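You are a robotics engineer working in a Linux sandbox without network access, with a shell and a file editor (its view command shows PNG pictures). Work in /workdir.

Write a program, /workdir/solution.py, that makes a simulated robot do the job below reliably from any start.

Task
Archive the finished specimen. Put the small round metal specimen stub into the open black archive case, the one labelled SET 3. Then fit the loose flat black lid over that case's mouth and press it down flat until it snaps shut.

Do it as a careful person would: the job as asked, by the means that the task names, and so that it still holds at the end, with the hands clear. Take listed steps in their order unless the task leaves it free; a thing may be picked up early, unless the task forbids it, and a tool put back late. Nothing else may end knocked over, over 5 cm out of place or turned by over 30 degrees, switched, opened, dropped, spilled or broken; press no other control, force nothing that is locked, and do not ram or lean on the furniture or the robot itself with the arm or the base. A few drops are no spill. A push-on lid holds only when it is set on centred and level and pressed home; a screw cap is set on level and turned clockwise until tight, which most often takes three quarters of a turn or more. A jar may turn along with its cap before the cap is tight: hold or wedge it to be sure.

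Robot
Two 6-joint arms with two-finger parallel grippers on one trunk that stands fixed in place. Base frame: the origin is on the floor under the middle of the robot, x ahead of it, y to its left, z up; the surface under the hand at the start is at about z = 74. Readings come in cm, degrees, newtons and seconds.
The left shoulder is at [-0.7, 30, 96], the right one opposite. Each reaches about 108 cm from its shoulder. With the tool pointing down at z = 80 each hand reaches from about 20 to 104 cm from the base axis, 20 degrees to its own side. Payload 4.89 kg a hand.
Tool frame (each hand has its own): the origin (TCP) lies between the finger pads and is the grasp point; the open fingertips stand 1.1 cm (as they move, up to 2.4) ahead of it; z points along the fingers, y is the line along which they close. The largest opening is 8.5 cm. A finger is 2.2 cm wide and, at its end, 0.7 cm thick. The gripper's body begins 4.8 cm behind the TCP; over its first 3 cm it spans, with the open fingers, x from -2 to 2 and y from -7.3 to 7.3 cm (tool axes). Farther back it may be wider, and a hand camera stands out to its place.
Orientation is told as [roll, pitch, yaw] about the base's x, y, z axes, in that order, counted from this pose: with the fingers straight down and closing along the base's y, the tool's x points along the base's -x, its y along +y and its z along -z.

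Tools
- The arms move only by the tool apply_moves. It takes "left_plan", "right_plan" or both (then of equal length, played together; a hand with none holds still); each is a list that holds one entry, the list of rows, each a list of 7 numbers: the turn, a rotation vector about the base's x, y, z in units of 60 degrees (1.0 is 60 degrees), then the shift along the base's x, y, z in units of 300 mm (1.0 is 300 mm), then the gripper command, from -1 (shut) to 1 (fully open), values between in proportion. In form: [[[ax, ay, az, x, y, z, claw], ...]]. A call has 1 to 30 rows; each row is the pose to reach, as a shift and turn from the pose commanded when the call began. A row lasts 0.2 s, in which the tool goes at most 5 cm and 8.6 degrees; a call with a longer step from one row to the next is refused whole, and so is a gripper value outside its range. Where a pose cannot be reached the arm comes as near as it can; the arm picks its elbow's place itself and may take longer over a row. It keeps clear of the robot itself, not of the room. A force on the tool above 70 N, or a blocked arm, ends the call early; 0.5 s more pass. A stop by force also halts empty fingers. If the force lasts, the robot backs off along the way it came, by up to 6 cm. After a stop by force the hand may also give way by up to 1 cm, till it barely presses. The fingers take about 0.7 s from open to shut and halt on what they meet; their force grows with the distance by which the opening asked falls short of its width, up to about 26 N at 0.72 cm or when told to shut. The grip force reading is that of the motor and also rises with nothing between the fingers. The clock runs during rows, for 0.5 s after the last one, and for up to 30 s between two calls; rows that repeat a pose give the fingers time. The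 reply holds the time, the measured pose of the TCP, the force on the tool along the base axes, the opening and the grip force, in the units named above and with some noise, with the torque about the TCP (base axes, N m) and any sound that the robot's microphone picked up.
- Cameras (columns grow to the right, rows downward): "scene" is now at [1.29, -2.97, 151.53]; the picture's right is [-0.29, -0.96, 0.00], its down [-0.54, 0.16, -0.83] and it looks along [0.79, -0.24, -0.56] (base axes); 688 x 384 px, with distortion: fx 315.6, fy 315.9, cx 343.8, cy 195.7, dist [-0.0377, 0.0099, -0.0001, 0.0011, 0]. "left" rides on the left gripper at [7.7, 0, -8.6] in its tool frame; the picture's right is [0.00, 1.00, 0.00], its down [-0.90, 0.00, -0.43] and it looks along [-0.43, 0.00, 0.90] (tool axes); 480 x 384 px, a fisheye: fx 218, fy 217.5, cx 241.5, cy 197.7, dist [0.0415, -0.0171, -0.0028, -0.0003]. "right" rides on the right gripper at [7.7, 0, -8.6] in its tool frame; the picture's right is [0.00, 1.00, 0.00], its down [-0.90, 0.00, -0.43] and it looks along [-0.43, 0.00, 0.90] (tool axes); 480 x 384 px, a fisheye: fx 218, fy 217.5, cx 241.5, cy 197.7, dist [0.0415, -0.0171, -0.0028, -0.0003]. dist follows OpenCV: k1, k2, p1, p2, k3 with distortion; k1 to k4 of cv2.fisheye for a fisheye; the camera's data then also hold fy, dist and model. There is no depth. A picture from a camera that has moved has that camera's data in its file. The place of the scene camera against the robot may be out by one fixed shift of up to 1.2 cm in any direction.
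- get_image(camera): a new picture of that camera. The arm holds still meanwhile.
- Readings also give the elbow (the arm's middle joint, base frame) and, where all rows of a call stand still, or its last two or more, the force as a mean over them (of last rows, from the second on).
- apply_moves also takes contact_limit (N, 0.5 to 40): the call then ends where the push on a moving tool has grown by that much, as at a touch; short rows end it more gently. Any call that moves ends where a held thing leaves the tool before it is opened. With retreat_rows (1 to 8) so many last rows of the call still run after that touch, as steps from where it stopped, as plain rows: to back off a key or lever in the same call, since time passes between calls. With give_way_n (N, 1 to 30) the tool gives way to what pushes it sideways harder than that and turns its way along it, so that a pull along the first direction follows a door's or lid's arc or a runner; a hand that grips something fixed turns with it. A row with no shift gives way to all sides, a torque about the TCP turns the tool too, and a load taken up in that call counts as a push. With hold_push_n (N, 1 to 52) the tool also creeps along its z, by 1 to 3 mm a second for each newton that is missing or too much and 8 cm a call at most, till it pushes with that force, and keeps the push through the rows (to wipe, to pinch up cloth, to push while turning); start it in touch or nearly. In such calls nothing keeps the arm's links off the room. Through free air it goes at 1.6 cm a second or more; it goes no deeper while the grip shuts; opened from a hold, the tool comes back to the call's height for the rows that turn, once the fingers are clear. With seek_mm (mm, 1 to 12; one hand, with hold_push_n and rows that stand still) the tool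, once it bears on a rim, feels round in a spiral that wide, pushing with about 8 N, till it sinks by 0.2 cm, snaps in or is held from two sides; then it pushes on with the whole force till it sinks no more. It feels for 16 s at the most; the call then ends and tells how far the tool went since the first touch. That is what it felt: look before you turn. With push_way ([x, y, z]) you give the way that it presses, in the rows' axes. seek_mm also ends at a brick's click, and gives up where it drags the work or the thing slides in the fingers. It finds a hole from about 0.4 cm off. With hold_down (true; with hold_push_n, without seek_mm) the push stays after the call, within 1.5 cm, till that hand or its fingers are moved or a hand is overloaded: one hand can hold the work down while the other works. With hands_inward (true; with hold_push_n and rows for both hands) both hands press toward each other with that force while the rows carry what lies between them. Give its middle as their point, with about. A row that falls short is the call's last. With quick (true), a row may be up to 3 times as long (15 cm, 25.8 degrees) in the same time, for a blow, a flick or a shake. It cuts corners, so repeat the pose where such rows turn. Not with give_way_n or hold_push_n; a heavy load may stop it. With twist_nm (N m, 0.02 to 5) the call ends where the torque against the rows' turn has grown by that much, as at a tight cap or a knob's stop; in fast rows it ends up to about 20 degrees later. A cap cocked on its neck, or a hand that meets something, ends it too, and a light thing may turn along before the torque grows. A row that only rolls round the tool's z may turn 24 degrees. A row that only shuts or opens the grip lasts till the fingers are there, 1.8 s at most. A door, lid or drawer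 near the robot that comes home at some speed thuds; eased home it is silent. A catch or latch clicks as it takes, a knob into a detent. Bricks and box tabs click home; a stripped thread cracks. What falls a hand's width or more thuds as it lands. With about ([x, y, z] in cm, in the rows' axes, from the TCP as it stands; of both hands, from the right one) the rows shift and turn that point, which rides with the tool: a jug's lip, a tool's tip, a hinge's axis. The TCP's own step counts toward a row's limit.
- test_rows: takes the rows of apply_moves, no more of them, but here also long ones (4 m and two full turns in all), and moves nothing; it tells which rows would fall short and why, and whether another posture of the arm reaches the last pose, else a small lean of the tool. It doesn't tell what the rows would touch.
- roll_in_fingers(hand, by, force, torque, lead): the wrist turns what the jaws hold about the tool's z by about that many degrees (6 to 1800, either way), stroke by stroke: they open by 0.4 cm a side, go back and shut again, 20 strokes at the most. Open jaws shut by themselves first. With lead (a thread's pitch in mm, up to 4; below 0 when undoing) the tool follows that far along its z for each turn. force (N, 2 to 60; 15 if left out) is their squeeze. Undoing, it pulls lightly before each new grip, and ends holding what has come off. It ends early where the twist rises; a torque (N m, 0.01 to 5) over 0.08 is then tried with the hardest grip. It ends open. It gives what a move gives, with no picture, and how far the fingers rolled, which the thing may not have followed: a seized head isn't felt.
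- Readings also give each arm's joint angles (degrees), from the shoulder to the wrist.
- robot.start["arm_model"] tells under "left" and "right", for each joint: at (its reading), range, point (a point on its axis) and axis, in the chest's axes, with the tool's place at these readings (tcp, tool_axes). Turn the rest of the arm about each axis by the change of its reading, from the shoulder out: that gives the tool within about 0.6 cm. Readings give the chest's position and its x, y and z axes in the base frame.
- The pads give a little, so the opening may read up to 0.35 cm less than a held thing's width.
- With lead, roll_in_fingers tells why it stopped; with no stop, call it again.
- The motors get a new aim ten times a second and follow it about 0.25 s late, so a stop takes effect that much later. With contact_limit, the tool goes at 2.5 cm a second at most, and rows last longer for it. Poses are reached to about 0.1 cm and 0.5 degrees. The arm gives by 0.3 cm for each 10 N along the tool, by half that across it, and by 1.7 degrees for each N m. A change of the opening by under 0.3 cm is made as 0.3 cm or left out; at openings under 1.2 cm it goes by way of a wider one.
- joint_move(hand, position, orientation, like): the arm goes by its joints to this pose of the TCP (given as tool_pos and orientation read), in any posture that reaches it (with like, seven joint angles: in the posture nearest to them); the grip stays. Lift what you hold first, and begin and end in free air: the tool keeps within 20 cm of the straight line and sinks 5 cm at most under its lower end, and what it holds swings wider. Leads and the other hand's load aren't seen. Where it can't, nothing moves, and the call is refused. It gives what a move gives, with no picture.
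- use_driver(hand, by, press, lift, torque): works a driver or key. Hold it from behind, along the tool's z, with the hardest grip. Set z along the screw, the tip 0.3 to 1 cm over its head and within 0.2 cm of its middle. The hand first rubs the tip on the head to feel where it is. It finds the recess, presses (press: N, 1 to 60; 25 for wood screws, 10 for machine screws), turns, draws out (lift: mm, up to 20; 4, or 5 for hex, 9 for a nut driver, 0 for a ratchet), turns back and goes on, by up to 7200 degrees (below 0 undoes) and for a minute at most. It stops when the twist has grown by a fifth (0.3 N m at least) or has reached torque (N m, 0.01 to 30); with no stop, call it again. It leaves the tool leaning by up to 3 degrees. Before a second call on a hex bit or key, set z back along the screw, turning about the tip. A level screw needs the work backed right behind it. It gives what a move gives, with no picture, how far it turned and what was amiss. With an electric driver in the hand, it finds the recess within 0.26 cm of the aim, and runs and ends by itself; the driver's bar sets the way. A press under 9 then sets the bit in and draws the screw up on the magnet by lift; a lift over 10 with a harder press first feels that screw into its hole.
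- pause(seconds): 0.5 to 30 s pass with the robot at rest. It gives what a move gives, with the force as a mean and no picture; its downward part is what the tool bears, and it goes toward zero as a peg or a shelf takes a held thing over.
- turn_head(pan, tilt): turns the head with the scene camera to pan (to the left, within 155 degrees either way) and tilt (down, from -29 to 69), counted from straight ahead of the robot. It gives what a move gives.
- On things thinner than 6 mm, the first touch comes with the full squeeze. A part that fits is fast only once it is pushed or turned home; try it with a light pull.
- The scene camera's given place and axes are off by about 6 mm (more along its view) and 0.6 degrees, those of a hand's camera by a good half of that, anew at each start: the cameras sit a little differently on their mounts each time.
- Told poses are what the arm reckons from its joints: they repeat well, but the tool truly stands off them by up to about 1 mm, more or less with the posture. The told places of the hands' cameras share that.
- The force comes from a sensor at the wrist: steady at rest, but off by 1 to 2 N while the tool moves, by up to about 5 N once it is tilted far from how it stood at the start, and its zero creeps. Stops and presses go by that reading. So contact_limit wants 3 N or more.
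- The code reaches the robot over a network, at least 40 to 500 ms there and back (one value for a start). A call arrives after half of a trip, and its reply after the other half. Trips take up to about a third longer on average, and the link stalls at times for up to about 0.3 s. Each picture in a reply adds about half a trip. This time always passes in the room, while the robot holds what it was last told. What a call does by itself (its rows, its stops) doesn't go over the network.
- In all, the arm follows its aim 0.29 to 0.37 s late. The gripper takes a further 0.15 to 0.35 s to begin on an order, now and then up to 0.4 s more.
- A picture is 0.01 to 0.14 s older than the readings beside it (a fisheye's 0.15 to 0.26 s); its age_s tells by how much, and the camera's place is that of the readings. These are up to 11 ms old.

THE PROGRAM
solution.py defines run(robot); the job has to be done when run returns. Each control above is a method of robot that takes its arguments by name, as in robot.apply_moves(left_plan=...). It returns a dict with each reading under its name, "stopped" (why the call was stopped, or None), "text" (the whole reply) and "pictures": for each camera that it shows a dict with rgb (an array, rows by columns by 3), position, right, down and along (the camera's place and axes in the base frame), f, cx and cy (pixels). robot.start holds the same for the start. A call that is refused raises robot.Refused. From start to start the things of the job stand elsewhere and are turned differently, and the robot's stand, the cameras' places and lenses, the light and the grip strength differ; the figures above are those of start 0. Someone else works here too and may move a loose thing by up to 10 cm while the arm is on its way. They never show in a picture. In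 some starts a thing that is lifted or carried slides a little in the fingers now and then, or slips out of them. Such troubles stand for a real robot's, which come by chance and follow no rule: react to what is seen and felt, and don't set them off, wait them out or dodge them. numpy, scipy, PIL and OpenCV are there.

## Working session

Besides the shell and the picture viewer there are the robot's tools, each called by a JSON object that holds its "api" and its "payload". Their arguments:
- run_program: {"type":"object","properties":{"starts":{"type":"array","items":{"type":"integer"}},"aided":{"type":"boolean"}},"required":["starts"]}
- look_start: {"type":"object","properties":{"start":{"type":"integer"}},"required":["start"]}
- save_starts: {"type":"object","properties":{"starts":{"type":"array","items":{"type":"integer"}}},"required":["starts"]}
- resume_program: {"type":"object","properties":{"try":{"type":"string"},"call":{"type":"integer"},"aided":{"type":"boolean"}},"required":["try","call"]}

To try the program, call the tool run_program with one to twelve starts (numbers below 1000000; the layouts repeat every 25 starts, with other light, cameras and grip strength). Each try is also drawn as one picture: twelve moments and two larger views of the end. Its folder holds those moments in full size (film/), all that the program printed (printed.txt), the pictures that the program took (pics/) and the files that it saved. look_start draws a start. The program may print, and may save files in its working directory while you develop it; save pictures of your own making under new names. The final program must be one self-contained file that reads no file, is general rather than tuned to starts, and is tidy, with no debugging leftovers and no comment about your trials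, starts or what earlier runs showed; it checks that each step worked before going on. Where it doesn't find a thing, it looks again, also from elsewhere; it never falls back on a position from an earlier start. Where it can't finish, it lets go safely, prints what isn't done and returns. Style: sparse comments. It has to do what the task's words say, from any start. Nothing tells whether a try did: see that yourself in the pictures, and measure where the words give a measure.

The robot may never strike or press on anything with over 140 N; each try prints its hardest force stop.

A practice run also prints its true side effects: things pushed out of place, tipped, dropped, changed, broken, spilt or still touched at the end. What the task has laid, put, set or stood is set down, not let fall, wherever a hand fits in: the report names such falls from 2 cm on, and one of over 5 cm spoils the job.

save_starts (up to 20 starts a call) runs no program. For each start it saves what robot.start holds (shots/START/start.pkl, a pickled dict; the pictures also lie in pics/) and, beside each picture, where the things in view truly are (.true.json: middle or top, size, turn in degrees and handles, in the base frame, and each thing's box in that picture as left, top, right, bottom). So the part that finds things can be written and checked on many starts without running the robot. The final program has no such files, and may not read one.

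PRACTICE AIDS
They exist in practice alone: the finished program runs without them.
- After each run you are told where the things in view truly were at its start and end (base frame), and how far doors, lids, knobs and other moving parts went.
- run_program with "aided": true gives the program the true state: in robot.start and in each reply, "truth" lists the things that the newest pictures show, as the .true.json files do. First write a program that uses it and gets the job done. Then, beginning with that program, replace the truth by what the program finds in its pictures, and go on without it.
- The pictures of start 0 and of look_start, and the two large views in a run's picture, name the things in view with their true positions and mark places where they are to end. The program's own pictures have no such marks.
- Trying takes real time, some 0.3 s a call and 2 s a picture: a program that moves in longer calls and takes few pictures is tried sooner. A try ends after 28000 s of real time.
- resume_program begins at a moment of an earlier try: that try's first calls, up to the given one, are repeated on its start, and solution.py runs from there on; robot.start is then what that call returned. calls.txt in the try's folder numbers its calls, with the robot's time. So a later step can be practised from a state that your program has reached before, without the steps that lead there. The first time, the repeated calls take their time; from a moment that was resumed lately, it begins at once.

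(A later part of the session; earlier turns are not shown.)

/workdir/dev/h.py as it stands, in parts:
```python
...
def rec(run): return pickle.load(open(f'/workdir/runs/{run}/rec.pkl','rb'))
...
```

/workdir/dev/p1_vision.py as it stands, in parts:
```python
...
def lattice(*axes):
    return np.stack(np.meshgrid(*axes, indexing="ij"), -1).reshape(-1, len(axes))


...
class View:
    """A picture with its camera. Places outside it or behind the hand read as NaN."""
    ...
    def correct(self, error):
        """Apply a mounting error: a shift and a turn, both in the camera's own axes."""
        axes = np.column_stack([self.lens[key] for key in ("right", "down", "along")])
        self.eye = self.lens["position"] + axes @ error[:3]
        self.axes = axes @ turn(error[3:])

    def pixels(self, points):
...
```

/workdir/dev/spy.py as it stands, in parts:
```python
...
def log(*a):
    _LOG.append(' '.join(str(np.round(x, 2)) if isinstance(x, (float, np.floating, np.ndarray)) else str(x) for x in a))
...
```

```bash
cd /workdir/dev; cat lg.sh; sh lg.sh 054_start173 1 175 | cut -c1-230
```

```text
# lg.sh run [from [to]] : compact log
awk -v a=${2:-0} -v b=${3:-9999} '/^ *#[0-9]/{n=substr($1,2)+0} n>=a&&n<=b' /workdir/runs/$1/log.txt | grep -v ' image \(left\|right\)$XXX' | sed -e 's/, / /g; s/  */ /g; s/the force on the tool changed by as much.*/TOUCH/; s/stopped in row/row/; s/(\(left\|right\) hand)://; s/\[.contact_limit.\]/CL/' | cut -c1-170
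 #1 image scene
rough [ 53.29 -26.21 0.08] 0.65
 #2 t2.0 r [50.69 -23.99 120.0] [0.0 0.0 0.0] w8.51 g0.1 F[-0.3 -0.3 -0.2] 
 #3 t6.3 l [79.16 31.78 113.02] [0.0 0.0 0.0] w8.51 g0.1 F[0.0 0.0 -0.1] 
 #4 image left
 #5 t10.0 r [65.2 -4.17 115.98] [0.0 0.0 0.0] w8.51 g0.0 F[0.1 -0.3 0.3] 
 #6 image right
 #7 t13.2 r [75.31 -19.25 115.99] [0.0 0.0 0.0] w8.51 g0.0 F[-0.7 -0.5 0.3] 
 #8 image right
bench [ 53.77 -27.32 -0.07] 0.36 case [ 67.78 -20.34 92.4 0. 0. 74.93]
 #9 t19.0 r [68.57 -17.47 102.47] [0.1 0.1 74.9] w8.51 g0.1 F[0.5 -0.1 0.8] 
 #10 image right
into [ 68.3 -21.25 92.4 0. 0. 72.85]
 #11 t24.8 r [73.07 -22.65 101.38] [0.1 0.0 -17.1] w8.51 g0.0 F[0.0 -0.3 0.6] 
 #12 image right
 #13 t30.6 r [57.4 -15.82 99.41] [-0.4 -0.2 73.0] w8.51 g0.0 F[-0.4 0.3 -0.3] 
 #14 image right
calibrated 3 [ 68.2 -20.87 92.4 0. -0. 72.73] [ 0.26 0.08 0.32 -0.39 -0.23 0.04]
find lid [64.25 -5.27 -0.01] 78.1 0.72
spot stub [84.21 47.41 74.9 ] 0.87
bench [ 54.24 -27.27 -0.01] lid [64.25 -5.27 78.1 0. 0. -0.01]
 #15 t40.8 r [66.27 -21.29 115.94] [0.1 0.0 0.0] w8.51 g0.0 F[-0.1 0.0 -0.1] 
 #16 t42.6 l [79.16 31.79 113.02] [0.0 0.0 0.0] w5.25 g0.1 F[-0.2 0.1 0.7] 
 #17 t46.4 l [84.24 47.49 82.5] [0.0 0.0 0.0] w5.25 g0.1 F[-0.1 0.2 0.9] 
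 #18 image left
ring [84.16 47.4 74.9 ] [ 0.16 -0.02 -0.01]
 #19 t48.4 l [84.15 47.36 80.14] [0.0 0.0 0.0] w5.25 g0.0 F[-0.5 0.6 0.4] 
 #20 t51.4 l [84.2 47.35 76.52] [0.0 0.0 0.0] w5.25 g0.1 F[-0.2 0.1 0.8] CL 
 #21 t53.6 l [84.19 47.35 76.52] [0.0 0.0 0.0] w2.43 g35.2 F[-0.3 -0.3 0.9] 
 #22 t55.1 l [84.13 47.43 78.72] [0.0 0.0 0.0] w2.43 g34.9 F[1.0 0.1 0.2] 
 #23 t58.2 l [64.2 22.69 78.73] [0.1 -0.1 0.0] w0.0 g27.5 F[-0.7 0.2 -0.1] row 12  the held thing left the tool; the commanded pose is now the measured one 
 #24 t60.1 pause r [66.27 -21.29 115.95] [0.1 0.0 0.0] w8.51 g0.1 F[0.1 0.4 0.5] ['seconds'] 
LOST stub [ 9.94 49.94 77.13]
MISHAP the stub slipped out of the left hand
 #25 t63.0 l [64.18 22.63 99.96] [0.0 0.0 0.0] w0.0 g28.0 F[0.2 0.3 0.0] 
 #26 t65.4 l [64.19 22.63 99.94] [0.0 0.0 0.0] w8.51 g0.0 F[0.3 0.2 -0.1] 
 #27 image left
spot stub [72.27 32.71 74.9 ] 0.84
 #28 t72.2 l [64.19 22.63 99.94] [0.0 0.0 0.0] w5.25 g0.0 F[0.3 0.0 0.2] 
 #29 t75.1 l [72.27 32.71 82.56] [0.0 0.0 0.0] w5.25 g0.1 F[-0.2 0.0 0.5] 
 #30 image left
ring [72.24 32.63 74.9 ] [ 0.16 -0.02 -0.01]
 #31 t76.9 l [72.22 32.69 80.13] [0.0 0.0 0.0] w5.25 g0.2 F[-0.6 0.0 1.1] 
 #32 t79.8 l [72.27 32.64 76.54] [0.0 0.0 0.0] w5.25 g0.0 F[0.0 0.4 0.4] CL 
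 #33 t82.4 l [72.26 32.64 76.54] [0.0 0.0 0.0] w2.43 g35.0 F[-0.1 0.4 0.5] 
 #34 t83.8 l [72.21 32.64 78.72] [0.0 0.0 0.0] w2.43 g35.0 F[-0.2 0.1 -0.9] 
 #35 t86.4 l [60.28 17.71 78.75] [0.0 0.0 0.0] w2.4 g34.9 F[0.2 0.0 0.1] 
 #36 t89.7 l [60.28 17.7 77.34] [0.0 0.0 0.0] w2.4 g34.4 F[-0.3 0.1 0.3] CL row 12  TOUCH
 #37 t91.5 pause r [66.27 -21.28 115.95] [0.1 0.0 0.1] w8.51 g0.0 F[0.0 -0.4 0.2] ['seconds'] 
 #38 t93.5 l [60.27 17.7 77.34] [0.0 0.0 0.0] w4.4 g0.1 F[-0.7 0.5 0.1] 
 #39 t95.3 l [60.29 17.68 83.3] [0.0 0.0 0.0] w4.4 g0.1 F[-0.3 0.5 0.4] 
 #40 t100.0 l [66.26 48.76 114.02] [0.0 0.0 0.0] w4.4 g0.0 F[-0.3 -0.2 0.2] 
 #41 t101.8 r [66.27 -21.28 115.95] [0.1 0.0 0.1] w5.25 g0.1 F[-0.4 -0.3 0.3] 
 #42 t106.8 r [57.72 17.73 82.4] [-0.1 -19.8 -0.1] w5.25 g0.1 F[-1.5 -0.4 1.5] 
 #43 image right
ring None [0.26 0.08 0.32]
spot stub [61.3 8.41 74.9 ] 0.78
 #44 t110.0 r [58.85 8.38 82.43] [0.1 -20.3 -0.1] w5.25 g0.1 F[-2.1 -0.1 0.8] 
 #45 image right
ring [61.06 7.69 74.9 ] [0.26 0.08 0.32]
 #46 t112.0 r [59.29 7.66 80.13] [-0.1 -19.8 0.3] w5.25 g0.0 F[-1.6 0.0 0.9] 
 #47 t115.0 r [60.65 7.77 76.78] [-0.1 -19.9 0.2] w5.25 g0.1 F[-1.8 -0.5 1.8] CL 
 #48 t117.0 r [60.64 7.76 76.77] [-0.1 -20.1 -0.1] w2.43 g34.4 F[-2.2 -0.5 1.0] 
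 #49 t118.4 r [60.55 7.65 78.93] [-0.1 -20.1 -0.1] w2.43 g34.7 F[-1.1 -0.8 0.7] 
insertion [ 68.2 -20.87 85. 0. 0. -17.27]
skim [np.float64(2.2583644129638976) np.float64(2.2583644129638976) np.float64(2.258364412963898)]
 #50 t120.8 r [61.76 3.27 78.95] [-0.1 -20.1 -0.1] w2.4 g35.0 F[-1.6 -0.4 0.8] 
 #51 t122.5 r [62.29 0.72 82.34] [-0.1 -20.1 -0.1] w2.4 g34.9 F[-1.7 -0.6 0.9] 
 #52 t125.0 r [59.83 -15.29 82.36] [0.3 -19.8 0.0] w2.4 g34.6 F[-0.8 0.1 0.9] 
 #53 t127.0 r [59.78 -15.3 96.09] [-0.1 -20.1 0.2] w0.0 g26.5 F[-2.2 -0.5 0.0] row 6  the held thing left the tool; the commanded pose is now the measured one thud
 #54 t128.8 pause r [59.77 -15.29 96.12] [-0.2 -20.1 0.2] w0.0 g26.3 F[-2.6 -0.5 0.1] ['seconds'] 
LOST stub [ 5.99 11.97 94.26]
MISHAP the stub slipped out of the right hand
 #55 t134.1 r [69.06 -17.96 102.37] [0.0 0.0 72.7] w0.0 g26.5 F[-0.2 -0.6 0.6] 
 #56 t136.5 r [69.07 -18.05 102.37] [0.0 0.0 72.6] w8.51 g0.0 F[-0.3 -0.4 0.0] 
 #57 image right
into [ 68.25 -20.83 92.4 0. 0. 72.68]
 #58 t138.7 r [69.15 -17.95 97.35] [0.0 0.0 72.6] w8.51 g0.0 F[-0.4 -1.3 0.2] 
 #59 image right
into [ 68.24 -20.84 92.4 0. 0. 72.76]
 #60 t140.7 r [69.16 -17.94 99.47] [-0.1 -0.1 72.6] w8.51 g0.0 F[-0.4 -0.6 0.2] 
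 #61 image right
into [ 68.21 -20.86 92.4 0. 0. 72.73]
 #62 t145.7 r [66.25 -5.32 116.0] [-0.1 -0.1 0.4] w8.51 g0.0 F[-0.7 -0.3 0.1] 
 #63 image right
 #64 t148.8 r [76.24 -20.25 115.96] [0.5 0.0 0.0] w8.51 g0.1 F[-1.3 0.3 0.1] 
 #65 image right
find lid [64.25 -5.27 -0.01] 78.1 0.7
 #66 t152.9 r [60.21 -15.3 99.99] [-0.1 0.0 0.0] w8.51 g0.0 F[-0.4 -0.6 0.1] 
 #67 image right
spot stub [71.1 47.29 74.9 ] 0.17
 #68 t159.6 r [68.19 -23.3 112.0] [0.0 0.1 0.0] w8.51 g0.2 F[-0.7 -0.4 -0.4] 
 #69 image right
spot stub [64.04 -8.32 79. ] 0.16
 #70 t166.4 r [66.28 -5.23 110.01] [-0.1 0.1 0.0] w8.51 g0.1 F[-0.3 -0.1 1.0] 
 #71 image right
spot stub [60.91 22.56 74.9 ] 0.18
 #72 t174.3 r [84.26 -23.29 112.03] [0.0 0.0 0.0] w8.51 g0.1 F[-1.3 -0.4 -0.1] 
 #73 image right
spot stub [78.75 -3.99 93.9 ] 0.16
 #74 t183.4 r [59.21 12.75 104.01] [-0.1 0.1 0.0] w8.51 g0.0 F[0.0 -0.5 0.4] 
 #75 image right
spot stub [79.13 24.88 74.9 ] 0.19
 #76 t191.8 r [66.26 -21.29 115.92] [0.0 0.1 0.0] w8.51 g0.1 F[0.2 -0.4 0.0] 
 #77 t194.9 l [64.29 28.74 104.01] [0.0 0.0 0.0] w4.4 g0.0 F[0.2 0.3 0.6] 
 #78 t196.9 l [64.29 28.76 104.02] [0.0 0.0 0.0] w8.51 g0.0 F[0.2 0.4 0.8] 
 #79 image left
spot stub [71.12 49.52 74.9 ] 0.21
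 #80 t204.0 l [80.18 30.67 112.93] [0.0 0.0 0.0] w8.51 g0.0 F[0.0 -0.1 0.9] 
 #81 image left
spot stub [71.55 49.77 74.9 ] 0.19
 #82 t211.6 l [76.29 56.77 110.04] [-0.1 0.0 0.0] w8.51 g0.1 F[0.3 -0.2 0.8] 
 #83 image left
spot stub [67.46 49.85 74.9 ] 0.17
 #84 t217.2 l [76.29 56.77 110.06] [0.0 0.0 0.0] w5.25 g0.0 F[0.0 -0.3 1.0] 
 #85 t220.7 l [71.11 49.5 82.52] [0.0 0.0 0.0] w5.25 g0.2 F[0.0 -0.1 0.9] 
 #86 image left
ring None [ 0.16 -0.02 -0.01]
spot stub [67.11 49.52 74.9 ] 0.23
 #87 t223.5 l [67.14 49.5 82.55] [0.0 0.0 0.0] w5.25 g0.1 F[-0.4 0.0 0.5] 
 #88 image left
ring None [ 0.16 -0.02 -0.01]
spot stub [66.89 49.5 74.9 ] 0.21
MISHAP the stub is not where it was seen
 #89 t228.9 r [69.1 -18.03 102.47] [0.1 -0.1 72.6] w8.51 g0.2 F[-0.4 -0.1 0.6] 
 #90 image right
into [ 68.23 -20.87 92.4 0. 0. 72.71]
 #91 t231.1 r [69.11 -18.03 97.39] [0.1 0.0 72.6] w8.51 g0.0 F[-0.6 0.1 1.4] 
 #92 image right
into [ 68.24 -20.82 92.4 0. 0. 72.76]
 #93 t233.1 r [69.13 -17.94 99.43] [0.1 -0.1 72.6] w8.51 g0.0 F[-0.2 0.1 0.1] 
 #94 image right
into [ 68.22 -20.81 92.4 0. 0. 72.71]
 #95 t238.0 r [66.28 -5.22 115.93] [-0.2 -0.2 0.2] w8.51 g0.1 F[-0.3 -1.2 0.0] 
 #96 image right
 #97 t241.1 r [76.24 -20.32 116.07] [0.0 0.4 0.2] w8.51 g0.0 F[-1.5 -0.1 0.6] 
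 #98 image right
find lid [64.25 -5.27 -0.01] 78.1 0.69
 #99 t244.0 r [66.23 -21.26 115.95] [0.0 -0.1 -0.3] w8.51 g0.1 F[0.3 -0.1 0.8] 
 #100 t246.7 l [67.09 49.55 100.02] [0.0 0.0 0.0] w5.25 g0.2 F[-0.3 -0.2 0.8] 
 #101 t248.7 l [67.1 49.55 100.01] [0.0 0.0 0.0] w8.51 g0.2 F[-0.4 -0.2 0.6] 
 #102 image left
spot stub [71.01 50.05 74.9 ] 0.23
 #103 t255.3 l [76.25 56.75 110.0] [0.0 0.0 0.0] w8.51 g0.2 F[-0.4 -0.5 0.0] 
 #104 image left
spot stub [71.31 50.32 74.9 ] 0.23
 #105 t263.3 l [64.24 28.74 103.96] [0.0 0.0 0.0] w8.51 g0.1 F[-0.3 -0.1 0.4] 
 #106 image left
spot stub [68.44 43.9 74.9 ] 0.21
 #107 t270.1 l [80.26 30.72 113.0] [0.0 0.1 0.0] w8.51 g0.1 F[-0.8 0.1 0.3] 
 #108 image left
spot stub [71.53 49.86 74.9 ] 0.2
 #109 t277.2 l [66.28 48.76 114.05] [-0.1 0.0 0.0] w8.51 g0.0 F[0.2 -0.7 0.9] 
 #110 t281.2 r [59.24 12.77 104.04] [-0.2 -0.1 0.3] w8.51 g0.1 F[-0.7 -0.4 1.0] 
 #111 image right
spot stub [71.15 48.77 74.9 ] 0.21
 #112 t288.4 r [66.26 -5.33 110.05] [0.3 -0.2 -0.2] w8.51 g0.1 F[0.0 0.9 0.6] 
 #113 image right
spot stub [71.48 48.23 74.9 ] 0.23
 #114 t295.8 r [84.22 -23.26 111.93] [-0.2 0.4 -0.1] w8.51 g0.1 F[-0.9 -0.4 0.4] 
 #115 image right
spot stub [81.18 -4.27 93.9 ] 0.15
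 #116 t302.4 r [68.22 -23.28 111.97] [-0.2 0.0 -0.2] w8.51 g0.0 F[-0.2 -1.0 0.6] 
 #117 image right
spot stub [67.58 47.4 74.9 ] 0.22
 #118 t308.7 r [66.23 -21.26 116.06] [0.3 -0.1 0.3] w8.51 g0.1 F[0.2 -0.1 0.0] 
 #119 t310.7 l [66.31 48.75 114.04] [0.0 0.0 0.0] w5.25 g0.1 F[-0.2 -0.7 1.2] 
 #120 t314.4 l [71.28 50.31 82.47] [0.0 0.0 0.0] w5.25 g0.1 F[-0.4 -0.4 0.6] 
 #121 image left
ring None [ 0.16 -0.02 -0.01]
spot stub [67.12 49.57 74.9 ] 0.24
 #122 t317.1 l [67.09 49.61 82.58] [0.0 0.0 0.0] w5.25 g0.0 F[-0.1 0.1 0.2] 
 #123 image left
ring None [ 0.16 -0.02 -0.01]
spot stub [66.88 49.51 74.9 ] 0.23
MISHAP the stub is not where it was seen
 #124 t322.8 r [69.16 -17.97 102.38] [-0.1 -0.2 72.7] w8.51 g0.1 F[-0.5 -0.4 1.2] 
 #125 image right
into [ 68.21 -20.85 92.4 0. 0. 72.71]
 #126 t325.0 r [69.07 -17.97 97.4] [0.0 -0.1 72.7] w8.51 g0.1 F[0.5 0.0 1.2] 
 #127 image right
into [ 68.21 -20.85 92.4 0. 0. 72.8 ]
 #128 t327.0 r [69.09 -17.98 99.39] [0.1 0.4 72.7] w8.51 g0.1 F[-0.5 0.0 -0.6] 
 #129 image right
into [ 68.28 -20.83 92.4 0. 0. 72.76]
 #130 t332.1 r [66.31 -5.26 116.0] [-0.1 -0.3 0.0] w8.51 g0.0 F[0.1 -0.6 0.8] 
 #131 image right
 #132 t335.2 r [76.21 -20.29 116.05] [0.0 0.3 0.0] w8.51 g0.0 F[-0.8 0.5 0.6] 
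 #133 image right
find lid [64.25 -5.27 -0.01] 78.1 0.7
 #134 t338.3 r [66.25 -21.22 115.93] [0.1 -0.3 0.0] w8.51 g0.0 F[-0.5 0.1 -0.3] 
 #135 t341.0 l [67.11 49.59 100.03] [0.0 0.0 0.0] w5.25 g0.0 F[-0.5 -0.1 0.1] 
 #136 t343.0 l [67.12 49.59 100.01] [0.0 0.0 0.0] w8.51 g0.0 F[-0.4 -0.1 0.1] 
 #137 image left
spot stub [71.02 50.04 74.9 ] 0.2
 #138 t349.7 l [76.25 56.71 109.94] [-0.1 0.0 0.0] w8.51 g0.0 F[-0.1 -0.5 0.8] 
 #139 image left
spot stub [71.25 50.33 74.9 ] 0.27
 #140 t357.4 l [64.28 28.72 104.04] [0.0 0.0 0.0] w8.51 g0.1 F[0.5 0.2 0.3] 
 #141 image left
spot stub [71.16 49.51 74.9 ] 0.24
 #142 t363.8 l [80.23 30.75 112.97] [0.0 0.0 0.0] w8.51 g0.1 F[-0.4 0.1 0.2] 
 #143 image left
spot stub [71.51 49.8 74.9 ] 0.22
 #144 t371.2 l [66.27 48.71 114.08] [-0.1 0.0 0.0] w8.51 g0.1 F[0.8 0.2 1.0] 
 #145 t375.2 r [59.25 12.7 103.97] [0.0 -0.2 0.0] w8.51 g0.0 F[-0.1 -0.1 0.8] 
 #146 image right
spot stub [79.09 24.89 74.9 ] 0.2
 #147 t382.2 r [66.24 -5.26 110.07] [0.1 0.3 0.0] w8.51 g0.1 F[-0.2 -0.3 0.4] 
 #148 image right
spot stub [71.28 48.32 74.9 ] 0.3
 #149 t389.5 r [84.25 -23.27 112.01] [0.1 0.2 0.0] w8.51 g0.0 F[-1.2 0.5 -0.6] 
 #150 image right
spot stub [81.4 -7.93 93.9 ] 0.21
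 #151 t396.0 r [68.24 -23.3 111.97] [0.1 -0.3 0.0] w8.51 g0.1 F[-0.1 -0.2 1.0] 
 #152 image right
spot stub [67.4 47.39 74.9 ] 0.16
 #153 t401.8 r [66.19 -21.3 116.0] [0.0 0.0 0.0] w8.51 g0.0 F[0.8 0.4 0.3] 
 #154 t403.8 l [66.29 48.72 114.06] [0.0 0.0 0.0] w5.25 g0.1 F[-0.1 -0.3 0.6] 
 #155 t407.5 l [71.29 48.26 82.5] [0.0 0.0 0.0] w5.25 g0.0 F[-0.1 0.1 0.5] 
 #156 image left
ring None [ 0.16 -0.02 -0.01]
spot stub [70.69 49.88 74.9 ] 0.18
MISHAP the stub is not where it was seen
 #157 t413.0 r [69.19 -17.91 102.35] [0.0 0.0 72.8] w8.51 g0.0 F[-0.3 0.7 0.5] 
 #158 image right
into [ 68.24 -20.88 92.4 0. 0. 72.7 ]
 #159 t415.2 r [69.14 -18.03 97.46] [-0.3 -0.2 72.7] w8.51 g0.1 F[0.2 -0.3 0.4] 
 #160 image right
into [ 68.22 -20.81 92.4 0. 0. 72.78]
 #161 t417.2 r [69.14 -18.0 99.4] [0.1 0.0 72.7] w8.51 g0.1 F[-0.8 0.7 0.7] 
 #162 image right
into [ 68.21 -20.86 92.4 0. 0. 72.76]
 #163 t422.2 r [66.24 -5.29 115.98] [-0.3 0.1 0.2] w8.51 g0.0 F[0.0 0.7 -0.4] 
 #164 image right
 #165 t425.3 r [76.25 -20.2 115.98] [0.3 0.2 -0.2] w8.51 g0.0 F[-1.0 0.2 0.1] 
 #166 image right
find lid [64.25 -5.27 -0.01] 78.1 0.7
 #167 t428.3 r [66.21 -21.32 116.02] [-0.1 -0.4 -0.2] w8.51 g0.0 F[0.7 0.1 0.9] 
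 #168 t430.9 l [71.29 48.37 100.01] [0.0 0.0 0.0] w5.25 g0.0 F[-0.2 -0.1 0.8] 
 #169 t432.9 l [71.3 48.37 100.0] [0.0 0.0 0.0] w8.51 g0.1 F[-0.4 -0.3 0.9] 
 #170 image left
spot stub [76.61 50.57 74.9 ] 0.2
 #171 t439.9 l [76.21 56.76 109.95] [-0.1 0.0 0.0] w8.51 g0.1 F[-0.5 -0.1 0.0] 
 #172 image left
spot stub [64.26 1. 74.9 ] 0.27
 #173 t447.8 l [80.24 30.69 113.06] [0.0 0.0 0.0] w8.51 g0.1 F[-0.2 0.5 0.5] 
 #174 image left
spot stub [68.79 43.78 74.9 ] 0.22
 #175 t454.3 l [64.32 28.72 103.97] [0.0 0.0 0.0] w8.51 g0.0 F[0.4 -0.1 0.9] 
```

View /workdir/runs/054_start173/film.png

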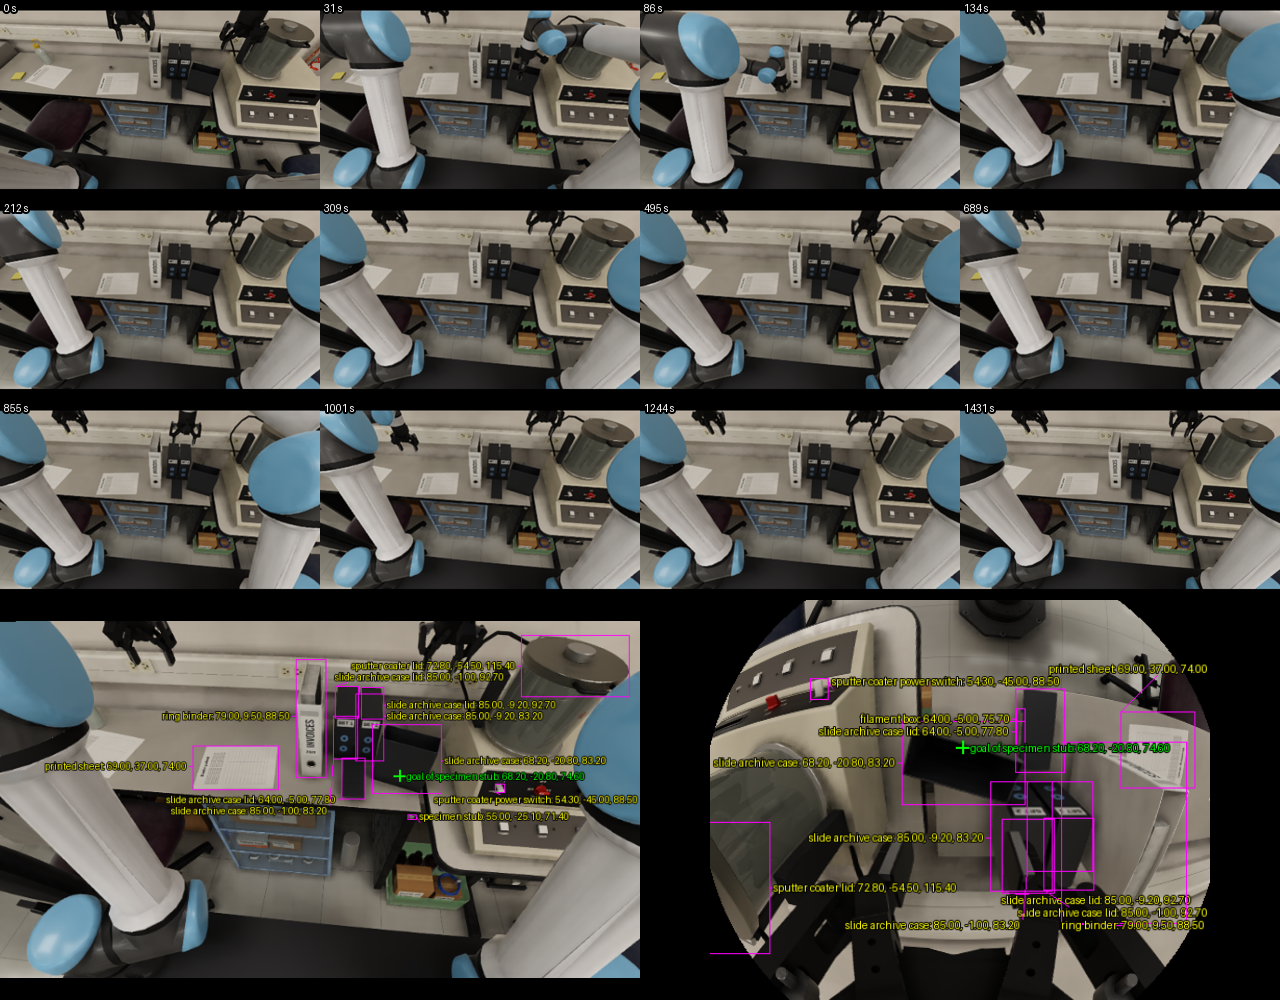

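```bash
cd /workdir/dev; cat show.py; python3 show.py 054_start173:57,63,67,71; ls /workdir/runs/054_start173/film | head -20
```

```text
import sys,pickle,cv2,numpy as np
# show.py run:call[:cam] ...
ims=[]
for a in sys.argv[1:]:
    a=a.split(':'); r=pickle.load(open(f'/workdir/runs/{a[0]}/rec.pkl','rb'))
    for c in a[1].split(','):
        P=r[int(c)][2]['pictures']; p=P[a[2]] if len(a)>2 else list(P.values())[0]
        im=(255*(p['rgb']/255.)**.6).astype(np.uint8)[...,::-1]; im=cv2.resize(im,(600,480),interpolation=cv2.INTER_CUBIC)
        cv2.putText(im,f'{a[0]}:{c}',(2,14),0,.5,(0,255,255)); ims.append(im)
n=3 if len(ims)>4 or len(ims)==3 else 2
while len(ims)%n: ims.append(0*ims[0])
cv2.imwrite('/workdir/pics/o.png',np.vstack([np.hstack(ims[i:i+n]) for i in range(0,len(ims),n)]))
00_0s.png
01_31s.png
02_86s.png
03_134s.png
04_212s.png
05_309s.png
06_495s.png
07_689s.png
08_855s.png
09_1001s.png
10_1244s.png
11_1431s.png
```

View /workdir/pics/o.png

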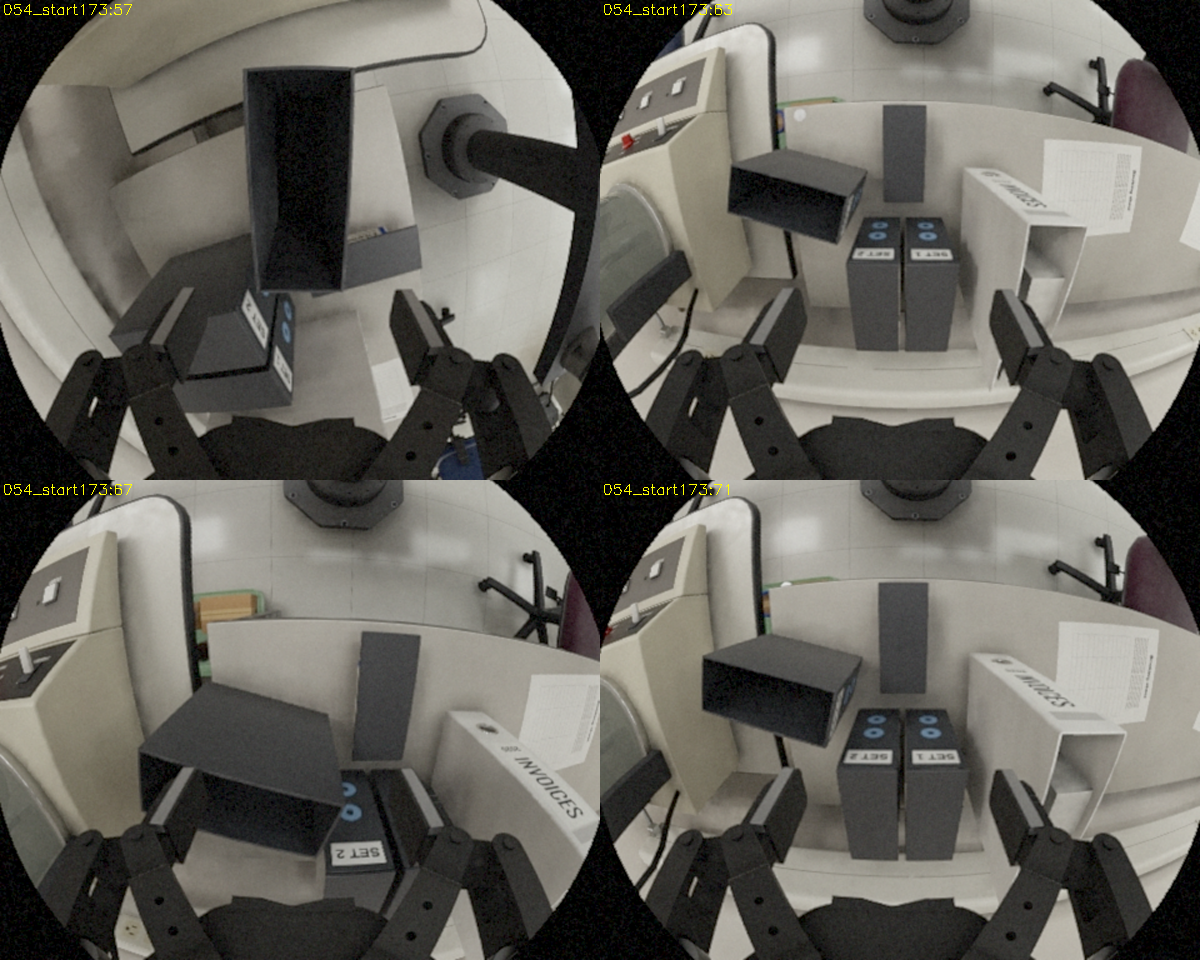

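```bash
cd /workdir/dev; cat h.py; cat > t60.py <<'E'
from h import *
import cv2
r=pickle.load(open('/workdir/runs/054_start173/rec.pkl','rb'))
ims=[]
for c in (57,59,61,63,65,67,69,71,73,75):
    g=r[c][2]; p=g['pictures']['right']
    v=View(p); v.correct(np.array([0.26,0.08,0.32,-0.39,-0.23,0.04]))
    xs=np.arange(50,70,.06); ys=np.arange(-12,-32,-.06)
    P=lattice(xs[::-1],ys,[75.0]).reshape(len(xs),len(ys),3)
    u,w,a=v.pixels(P)
    im=cv2.remap(p['rgb'][...,::-1].copy(),u.astype('f4'),w.astype('f4'),cv2.INTER_CUBIC)
    im=(255*(im/255.)**.7).astype('u1')
    cv2.putText(im,f"{c} t={r[c-1][2]['time_s']}",(2,14),0,.5,(0,255,255)); ims.append(im)
cv2.imwrite('/workdir/pics/o.png',np.vstack([np.hstack(ims[:5]),np.hstack(ims[5:])]))
E
python3 t60.py
```

```text
exec(open('/workdir/dev/p1_vision.py').read()); exec(open('/workdir/dev/p2_model.py').read()); exec(open('/workdir/dev/p3_job.py').read())
from cam import truth, save
import pickle,time,re,glob
def log(*a): print(*a)
np.set_printoptions(precision=2,suppress=True,linewidth=200)
def rec(run): return pickle.load(open(f'/workdir/runs/{run}/rec.pkl','rb'))
def mount(run):
    m=re.search(r'calibrated.*\] \[(.*)\]',open(f'/workdir/runs/{run}/log.txt').read())
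    return np.array(m.group(1).split(),float) if m else np.zeros(6)
def getview(run,c,r=None,cal=True):
    r=r or rec(run); k=c
    while r[k][0]=='get_image': k-=1
    s=r[k][2]; cam=r[c][1]['camera']; p=r[c][2]['pictures'][cam]
    if cam=='scene': return View(p)
    v=View(p,np.array([*s[cam+'_tool_pos'],*s[cam+'_orientation']]),s[cam+'_width'])
    if cal and cam=='right': v.correct(mount(run))
    return v
def draw(view,faces,s=2,pts=None):
    im=cv2.resize((255*(view.lens['rgb']/255.)**.6).astype(np.uint8),None,fx=s,fy=s,interpolation=cv2.INTER_CUBIC)
    for f,col in zip(faces,((255,0,0),(0,255,0),(0,128,255))):
        if f is None: continue
        u,v,_=view.pixels(place(f,outline(0,0,0.7)[0]))
        for a,b in zip(u,v): cv2.circle(im,(int(a*s+s/2),int(b*s+s/2)),1,col,-1)
    return im
```

View /workdir/pics/o.png

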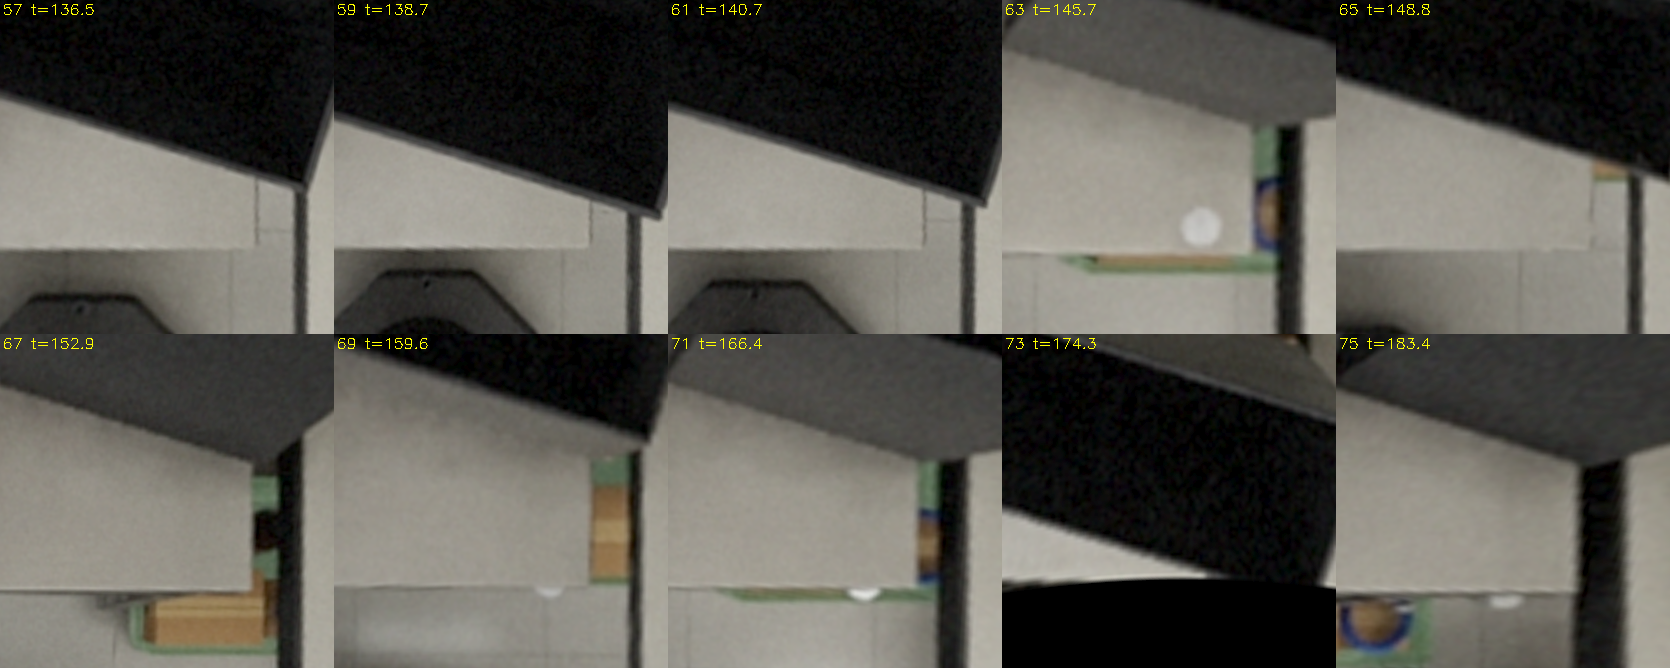

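```bash
cd /workdir/dev; cat > t61.py <<'E'
import re,glob,numpy as np,os
rows=[]
for d in sorted(glob.glob('/workdir/runs/0[3-5][0-9]_start*')):
    n=int(os.path.basename(d)[:3])
    if n not in (38,40,48,49,51,54) or not os.path.exists(d+'/log.txt'): continue
    L=open(d+'/log.txt').read().split('\n')
    b=[l for l in L if l.startswith('bench')]
    if not b: continue
    bench=np.array(re.search(r'\[(.*?)\]',b[-1]).group(1).split(),float)
    for i,l in enumerate(L):
        if l.startswith('LOST stub'):
            p=np.array(re.search(r'\[(.*?)\]',l).group(1).split(),float)
            mv=[x for x in L[:i] if re.match(r'\s*#\d+ t',x) and 'pause' not in x]
            g=max(k for k,x in enumerate(mv) if re.search(r'w[12]\.\d+ g[23]\d',x) and (k==0 or not re.search(r'w[12]\.\d+ g[23]\d',mv[k-1])))
            t0=float(re.search(r' t([\d.]+)',mv[g]).group(1)); t1=float(re.search(r' t([\d.]+)',mv[-1]).group(1))
            ori=re.findall(r'\[(.*?)\]',mv[-1])[1]
            nxt=next((x for x in L[i:] if x.startswith('spot stub') and 'None' not in x and float(x.split()[-1])>0.33),None)
            ring=next((x for x in L[i:] if x.startswith('ring')),None)
            q=np.array(re.search(r'\[(.*?)\]',nxt).group(1).split(),float)-[bench[0],bench[1],0] if nxt else None
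            print(os.path.basename(d), mv[-1].split()[2], 'lost',np.round(p,1),'ori',ori,'dt %.1f'%(t1-t0),'calls',len(mv)-1-g,'thud' if 'thud' in mv[-1]+L[i-1] else '', '->', None if q is None else np.round(q,1), '' if ring is None else ('not upright' if 'None' in ring else 'upright'))
E
python3 t61.py
```

```text
038_start100 r lost [13.5 11.8 81. ] ori 0.2, -19.9, -79.1 dt 8.9 calls 3  -> [ 8.6 12.1 74.9] upright
038_start104 r lost [22.3  5.6 85.3] ori -0.2, 0.2, -66.1 dt 21.3 calls 7 thud -> None 
040_start107 l lost [ 8.  45.  76.4] ori 0.1, -20.1, -29.8 dt 6.2 calls 3  -> [11.3 45.2 74.9] upright
040_start107 r lost [ 8.  32.8 81. ] ori -0.2, -30.1, -0.1 dt 6.7 calls 3  -> [ 9.5 42.2 74.9] uprightTraceback (most recent call last):
  File "/workdir/dev/t61.py", line 14, in <module>
    g=max(k for k,x in enumerate(mv) if re.search(r'w[12]\.\d+ g[23]\d',x) and (k==0 or not re.search(r'w[12]\.\d+ g[23]\d',mv[k-1])))
ValueError: max() iterable argument is empty
```

```bash
cd /workdir/dev; python3 - <<'E'
s=open('t61.py').read()
s=s.replace("g[23]\\d',x)","g\\d\\d',x)").replace("g[23]\\d',mv[k-1])))","g\\d\\d',mv[k-1])))")
open('t61.py','w').write(s)
E
python3 t61.py
```

```text
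038_start100 r lost [13.5 11.8 81. ] ori 0.2, -19.9, -79.1 dt 8.9 calls 3  -> [ 8.6 12.1 74.9] upright
038_start104 r lost [22.3  5.6 85.3] ori -0.2, 0.2, -66.1 dt 21.3 calls 7 thud -> None 
040_start107 l lost [ 8.  45.  76.4] ori 0.1, -20.1, -29.8 dt 6.2 calls 3  -> [11.3 45.2 74.9] upright
040_start107 r lost [ 8.  32.8 81. ] ori -0.2, -30.1, -0.1 dt 6.7 calls 3  -> [ 9.5 42.2 74.9] upright
040_start115 l lost [ 9.1 45.9 76.5] ori 0.5, -20.4, -0.2 dt 4.9 calls 2  -> [15.8 51.2 74.9] upright
040_start115 r lost [ 5.3 45.4 81. ] ori 0.2, -37.8, -60.2 dt 4.4 calls 2  -> [ 8.1 47.1 74.9] upright
040_start115 r lost [ 8.4 28.1 80.9] ori 0.1, -20.1, 0.1 dt 4.5 calls 2  -> None not upright
048_start119 r lost [ 6.7 22.1 97.5] ori 0.0, -20.2, 0.5 dt 7.2 calls 3 thud -> [11.2 33.4 74.9] upright
048_start121 r lost [18.9  4.7 89.8] ori 0.1, 0.4, 83.1 dt 24.1 calls 8 thud -> None 
048_start124 l lost [19.9 61.  76.6] ori 0.0, -0.1, 0.0 dt 3.7 calls 2  -> [21.3 61.3 74.9] upright
048_start124 l lost [ 8.2 47.3 76.6] ori -0.2, -0.2, 0.0 dt 3.4 calls 2  -> [ 9.3 47.2 74.9] upright
048_start131 r lost [16.  10.  91.3] ori 0.2, -20.0, -0.1 dt 10.3 calls 5  -> [17.3 12.7 74.9] not upright
049_start129 r lost [ 8.4 28.1 80.5] ori 0.1, -20.1, 0.0 dt 5.2 calls 3  -> [ 8.  30.4 74.9] upright
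051_start141 r lost [ 6.1 45.  77.1] ori -0.1, -19.9, -0.3 dt 2.6 calls 2  -> [ 5.9 45.4 74.9] upright
051_start141 r lost [ 5.9 32.  97.3] ori 0.0, -20.2, 0.1 dt 7.8 calls 4 thud -> [ 7.8 27.2 74.9] not upright
051_start141 r lost [10.4  9.2 97.6] ori 0.0, -9.8, -58.4 dt 10.1 calls 4 thud -> None 
051_start143 r lost [17.5  5.6 97.5] ori 0.0, -19.9, 0.1 dt 10.9 calls 5 thud -> None 
051_start144 l lost [22.4 52.1 77.1] ori -0.2, -30.3, 0.1 dt 4.2 calls 2  -> [28.  51.8 74.9] upright
051_start145 r lost [ 6.1 45.  77.1] ori 0.0, -20.0, 0.0 dt 1.2 calls 1  -> [ 5.7 45.5 74.9] upright
051_start148 l lost [10.9 51.  77.2] ori 0.2, 0.0, 0.0 dt 3.9 calls 2  -> [18.5 60.4 74.9] upright
051_start148 r lost [13.8  6.5 95.4] ori -0.1, -0.1, -16.9 dt 15.3 calls 7 thud -> None 
051_start155 r lost [ 8.  32.7 77.1] ori 0.2, -20.2, 0.4 dt 4.0 calls 2  -> [ 7.1 38.2 74.9] upright
051_start155 r lost [ 8.  30.5 77.1] ori 0.0, -19.8, 0.0 dt 3.7 calls 2  -> [ 8.1 32.8 74.9] upright
051_start155 r lost [18.   5.9 80.4] ori 0.1, -19.6, -48.3 dt 6.5 calls 3  -> [20.1  3.7 74.9] upright
051_start155 r lost [30.5  3.7 97.2] ori 12.0, -8.5, -95.5 dt 11.6 calls 4 thud -> None 
054_start156 l lost [ 6.  45.  77.1] ori -0.1, -0.2, -89.6 dt 5.4 calls 2  -> [ 8.2 46.8 74.9] upright
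054_start173 l lost [ 9.9 49.9 77.1] ori 0.1, -0.1, 0.0 dt 4.6 calls 2  -> [18.  60.  74.9] upright
054_start173 r lost [ 6.  12.  94.3] ori -0.1, -20.1, 0.2 dt 10.0 calls 5 thud -> [10.  28.3 74.9] not upright
054_start174 l lost [33.1 75.9 77.1] ori 0.2, 0.1, 0.0 dt 1.6 calls 1  -> [33.2 76.4 74.9] upright
054_start174 l lost [ 6.6 45.6 77.2] ori 0.0, 0.1, 0.0 dt 5.4 calls 2  -> [11.2 51.1 74.9] upright
054_start174 r lost [11.2 51.1 77.1] ori 0.1, -29.8, -0.1 dt 1.5 calls 1  -> [10.5 50.9 74.9] upright
054_start174 r lost [ 8.4 34.  77.1] ori -0.3, -30.3, 0.1 dt 4.3 calls 2  -> [ 7.9 40.8 74.9] upright
054_start174 r lost [11.4  9.  92. ] ori -0.1, -0.1, -57.3 dt 19.0 calls 7 thud -> None 
```

```bash
cd /workdir/dev; sh lg.sh 054_start153 45 80 | cut -c1-150; sed -n 50,62p /workdir/runs/054_start153/calls.txt | cut -c1-120
cat > /workdir/solution.py <<'E'
def run(robot):
    for thing in robot.get_image(camera="right")["truth"]:
        if "stub" in str(thing):
            print(thing)
E
```

```text
 #45 t90.3 r [57.16 -4.23 82.37] [-0.2 -20.1 0.4] w2.44 g22.7 F[0.8 0.4 -0.6] 
 #46 t92.3 r [54.72 -18.09 82.39] [-0.1 -20.2 -0.1] w2.44 g22.5 F[0.9 0.5 -0.4] 
 #47 t95.6 r [58.59 -26.71 99.35] [0.0 -19.9 -0.1] w2.44 g23.3 F[0.8 0.5 -0.3] 
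 #48 t99.8 r [59.16 -26.94 99.35] [0.2 -0.1 -57.1] w2.44 g22.6 F[0.4 -0.1 -0.2] 
 #49 image right
case check [ 59.25 -26.9 92.4 0. 0. 33.05]
 #50 t103.0 r [59.19 -26.94 93.9] [-0.2 0.2 -57.0] w2.44 g23.2 F[1.0 -0.5 0.0] CL 
 #51 image right
 #52 t108.4 r [59.17 -26.91 85.0] [0.1 -0.1 -57.0] w2.44 g22.7 F[0.7 0.4 0.0] CL 
 #53 t109.8 r [59.17 -26.91 85.0] [0.1 -0.1 -57.0] w3.63 g0.0 F[0.5 0.5 0.2] 
 #54 t111.9 r [59.14 -26.89 99.46] [0.1 -0.1 -57.0] w3.63 g0.2 F[0.3 -0.4 0.4] 
 #55 t116.8 r [61.7 -25.28 102.43] [0.0 0.1 33.1] w3.63 g0.1 F[0.0 0.1 0.7] 
 #56 t118.6 r [61.7 -25.28 102.42] [0.0 0.1 33.0] w8.53 g0.1 F[-0.1 0.2 0.5] 
 #57 image right
into [ 59.12 -26.89 92.4 0. 0. 32.94]
 #58 t120.0 r [61.64 -25.25 97.36] [0.0 0.1 33.1] w8.53 g0.0 F[1.0 -0.1 0.5] 
 #59 image right
into [ 59.17 -26.86 92.4 0. 0. 32.88]
 #60 t121.3 r [61.68 -25.28 99.41] [-0.1 0.0 32.7] w8.53 g0.1 F[0.3 0.3 -0.4] 
 #61 image right
into [ 59.15 -26.86 92.4 0. 0. 32.44]
 #62 t124.2 r [61.12 -10.05 115.94] [0.1 0.1 0.1] w8.53 g0.1 F[1.1 -0.2 0.0] 
 #63 image right
 #64 t126.5 r [71.19 -25.24 116.02] [-0.2 -0.2 -0.3] w8.53 g0.0 F[0.6 -0.2 -0.7] 
 #65 image right
find lid [ 59.17 -10.15 -0.04] 78.1 0.69
 #66 t129.6 r [59.18 -26.85 99.99] [-0.2 -0.2 0.2] w8.53 g0.0 F[0.2 -0.4 0.2] 
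 #67 image right
spot stub [55.7 17.04 74.9 ] 0.11
 #68 t135.8 r [63.18 -28.17 111.99] [0.4 0.2 -0.3] w8.53 g0.1 F[0.0 -0.1 -0.1] 
 #69 image right
spot stub [ 72.03 -11.45 93.9 ] 0.14
 #70 t142.6 r [61.14 -10.17 110.02] [0.0 0.2 0.1] w8.53 g0.0 F[1.0 -0.5 0.3] 
 #71 image right
spot stub [66.45 43.86 74.9 ] 0.15
 #72 t149.6 r [79.19 -24.15 111.96] [0.1 -0.1 0.1] w8.53 g0.1 F[1.2 0.8 -0.1] 
 #73 image right
spot stub None 0.0
 #74 t157.8 r [54.19 7.81 104.05] [0.0 -0.2 0.1] w8.53 g0.0 F[0.4 -0.6 0.0] 
 #75 image right
spot stub [74.11 20.11 74.9 ] 0.19
 #76 t165.2 r [61.07 -26.12 116.02] [-0.1 0.3 -0.4] w8.53 g0.0 F[0.9 -0.3 -0.4] 
 #77 t167.8 l [59.18 23.83 103.97] [0.1 -0.1 0.0] w4.43 g0.1 F[1.3 -0.5 -0.6] 
 #78 t169.5 l [59.18 23.85 103.98] [0.0 -0.1 0.0] w8.53 g0.1 F[1.1 -0.5 -0.7] 
 #79 image left
spot stub [ 63.19 -19.2 74.9 ] 0.18
 #80 t176.1 l [75.19 25.79 113.0] [0.0 -0.1 0.0] w8.53 g0.1 F[0.6 -0.5 -0.5] 
50 103.0 s apply_moves
51 103.1 s get_image
52 108.4 s apply_moves
53 109.8 s apply_moves
54 111.9 s apply_moves
55 116.8 s apply_moves
56 118.6 s apply_moves
57 118.7 s get_image
58 120.0 s apply_moves
59 120.1 s get_image
60 121.3 s apply_moves
61 121.3 s get_image
62 124.2 s apply_moves
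```

{"api": "resume_program", "payload": {"try": "054_start153", "call": 56, "aided": true}}

```text
start 153: the program ran to its end; ended at 119 s after 1 calls; force stops 0; side effects: none; picture: runs/055_start153/film.png
truly, at the start (base frame, cm): specimen stub middle [84.8, 41.4, 74.9], turned -96.0 degrees; slide archive case middle [59.1, -26.9, 83.2], turned 123.0 degrees; sputter coater power switch middle [49.3, -50.0, 88.5], turned to -0.0 degrees (shut 0.0, open 36.0); ring binder middle [74.0, 4.5, 88.5], turned -90.0 degrees; sputter coater lid middle [67.8, -59.5, 115.4], turned to -0.0 degrees (shut 0.0, open 88.0); slide archive case lid middle [80.0, -6.0, 92.7], turned -90.0 degrees; sputter coater timer knob middle [49.7, -62.0, 88.0], turned to 0.0 degrees (shut 0.0, open 180.0); sputter coater pump button middle [41.8, -53.0, 80.7], slid to -0.0 (shut 0.0, open 0.3); slide archive case lid middle [80.0, -14.2, 92.7], turned -90.0 degrees; slide archive case lid middle [59.0, -10.0, 77.8], turned -90.0 degrees
truly, at the end (base frame, cm): specimen stub middle [53.6, -27.9, 75.5], turned -54.0 degrees; slide archive case middle [59.1, -26.9, 83.2], turned 123.0 degrees; slide archive case lid middle [80.0, -14.2, 92.7], turned -90.0 degrees; slide archive case lid middle [80.0, -6.0, 92.7], turned -90.0 degrees; slide archive case lid middle [59.0, -10.0, 77.8], turned -90.0 degrees; slide archive case middle [80.0, -14.2, 83.2], turned -90.0 degrees; filament box middle [59.0, -10.0, 75.7], turned 0.0 degrees; sputter coater power switch middle [49.3, -50.0, 88.5], turned to -0.0 degrees (shut 0.0, open 36.0); slide archive case middle [80.0, -6.0, 83.2], turned -90.0 degrees; ring binder middle [74.0, 4.5, 88.5],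 turned -90.0 degrees; sputter coater lid middle [67.8, -59.5, 115.4], turned to -0.0 degrees (shut 0.0, open 88.0); sputter coater pump button middle [41.8, -53.0, 80.7], slid to -0.0 (shut 0.0, open 0.3); sputter coater timer knob middle [49.7, -62.0, 88.0], turned to 0.0 degrees (shut 0.0, open 180.0); printed sheet middle [64.0, 32.0, 74.0], its own corners [[54.7, 17.0, 74.1], [76.2, 19.3, 74.0], [73.3, 47.0, 74.0], [51.8, 44.7, 74.0]], 100% lying open
truly, parts that move: sputter coater power switch turns from 0 (shut) to 36 (open) degrees: -0 at the start, -0 to -0 on the way, -0 at the end; sputter coater lid turns from 0 (shut) to 88 (open) degrees: -0 at the start, -0 to -0 on the way, -0 at the end; sputter coater timer knob turns from 0 (shut) to 180 (open) degrees: 0 at the start, 0 to 0 on the way, 0 at the end; sputter coater pump button slides from 0 (shut) to 3 (open) mm: -0 at the start, -0 to -0 on the way, -0 at the end; sputter coater coat button slides from 0 (shut) to 3 (open) mm: -0 at the start, -0 to -0 on the way, -0 at the end; plastic tower top drawer slides from 0 (shut) to 260 (open) mm: 0 at the start, 0 to 0 on the way, 0 at the end
{'name': 'specimen stub', 'centre': [53.6, -27.9, 75.5], 'size': [2.5, 2.5, 1.8], 'yaw': -54.0, 'tilt': 92, 'foot_top_z': [73.9, 77.2]}
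```

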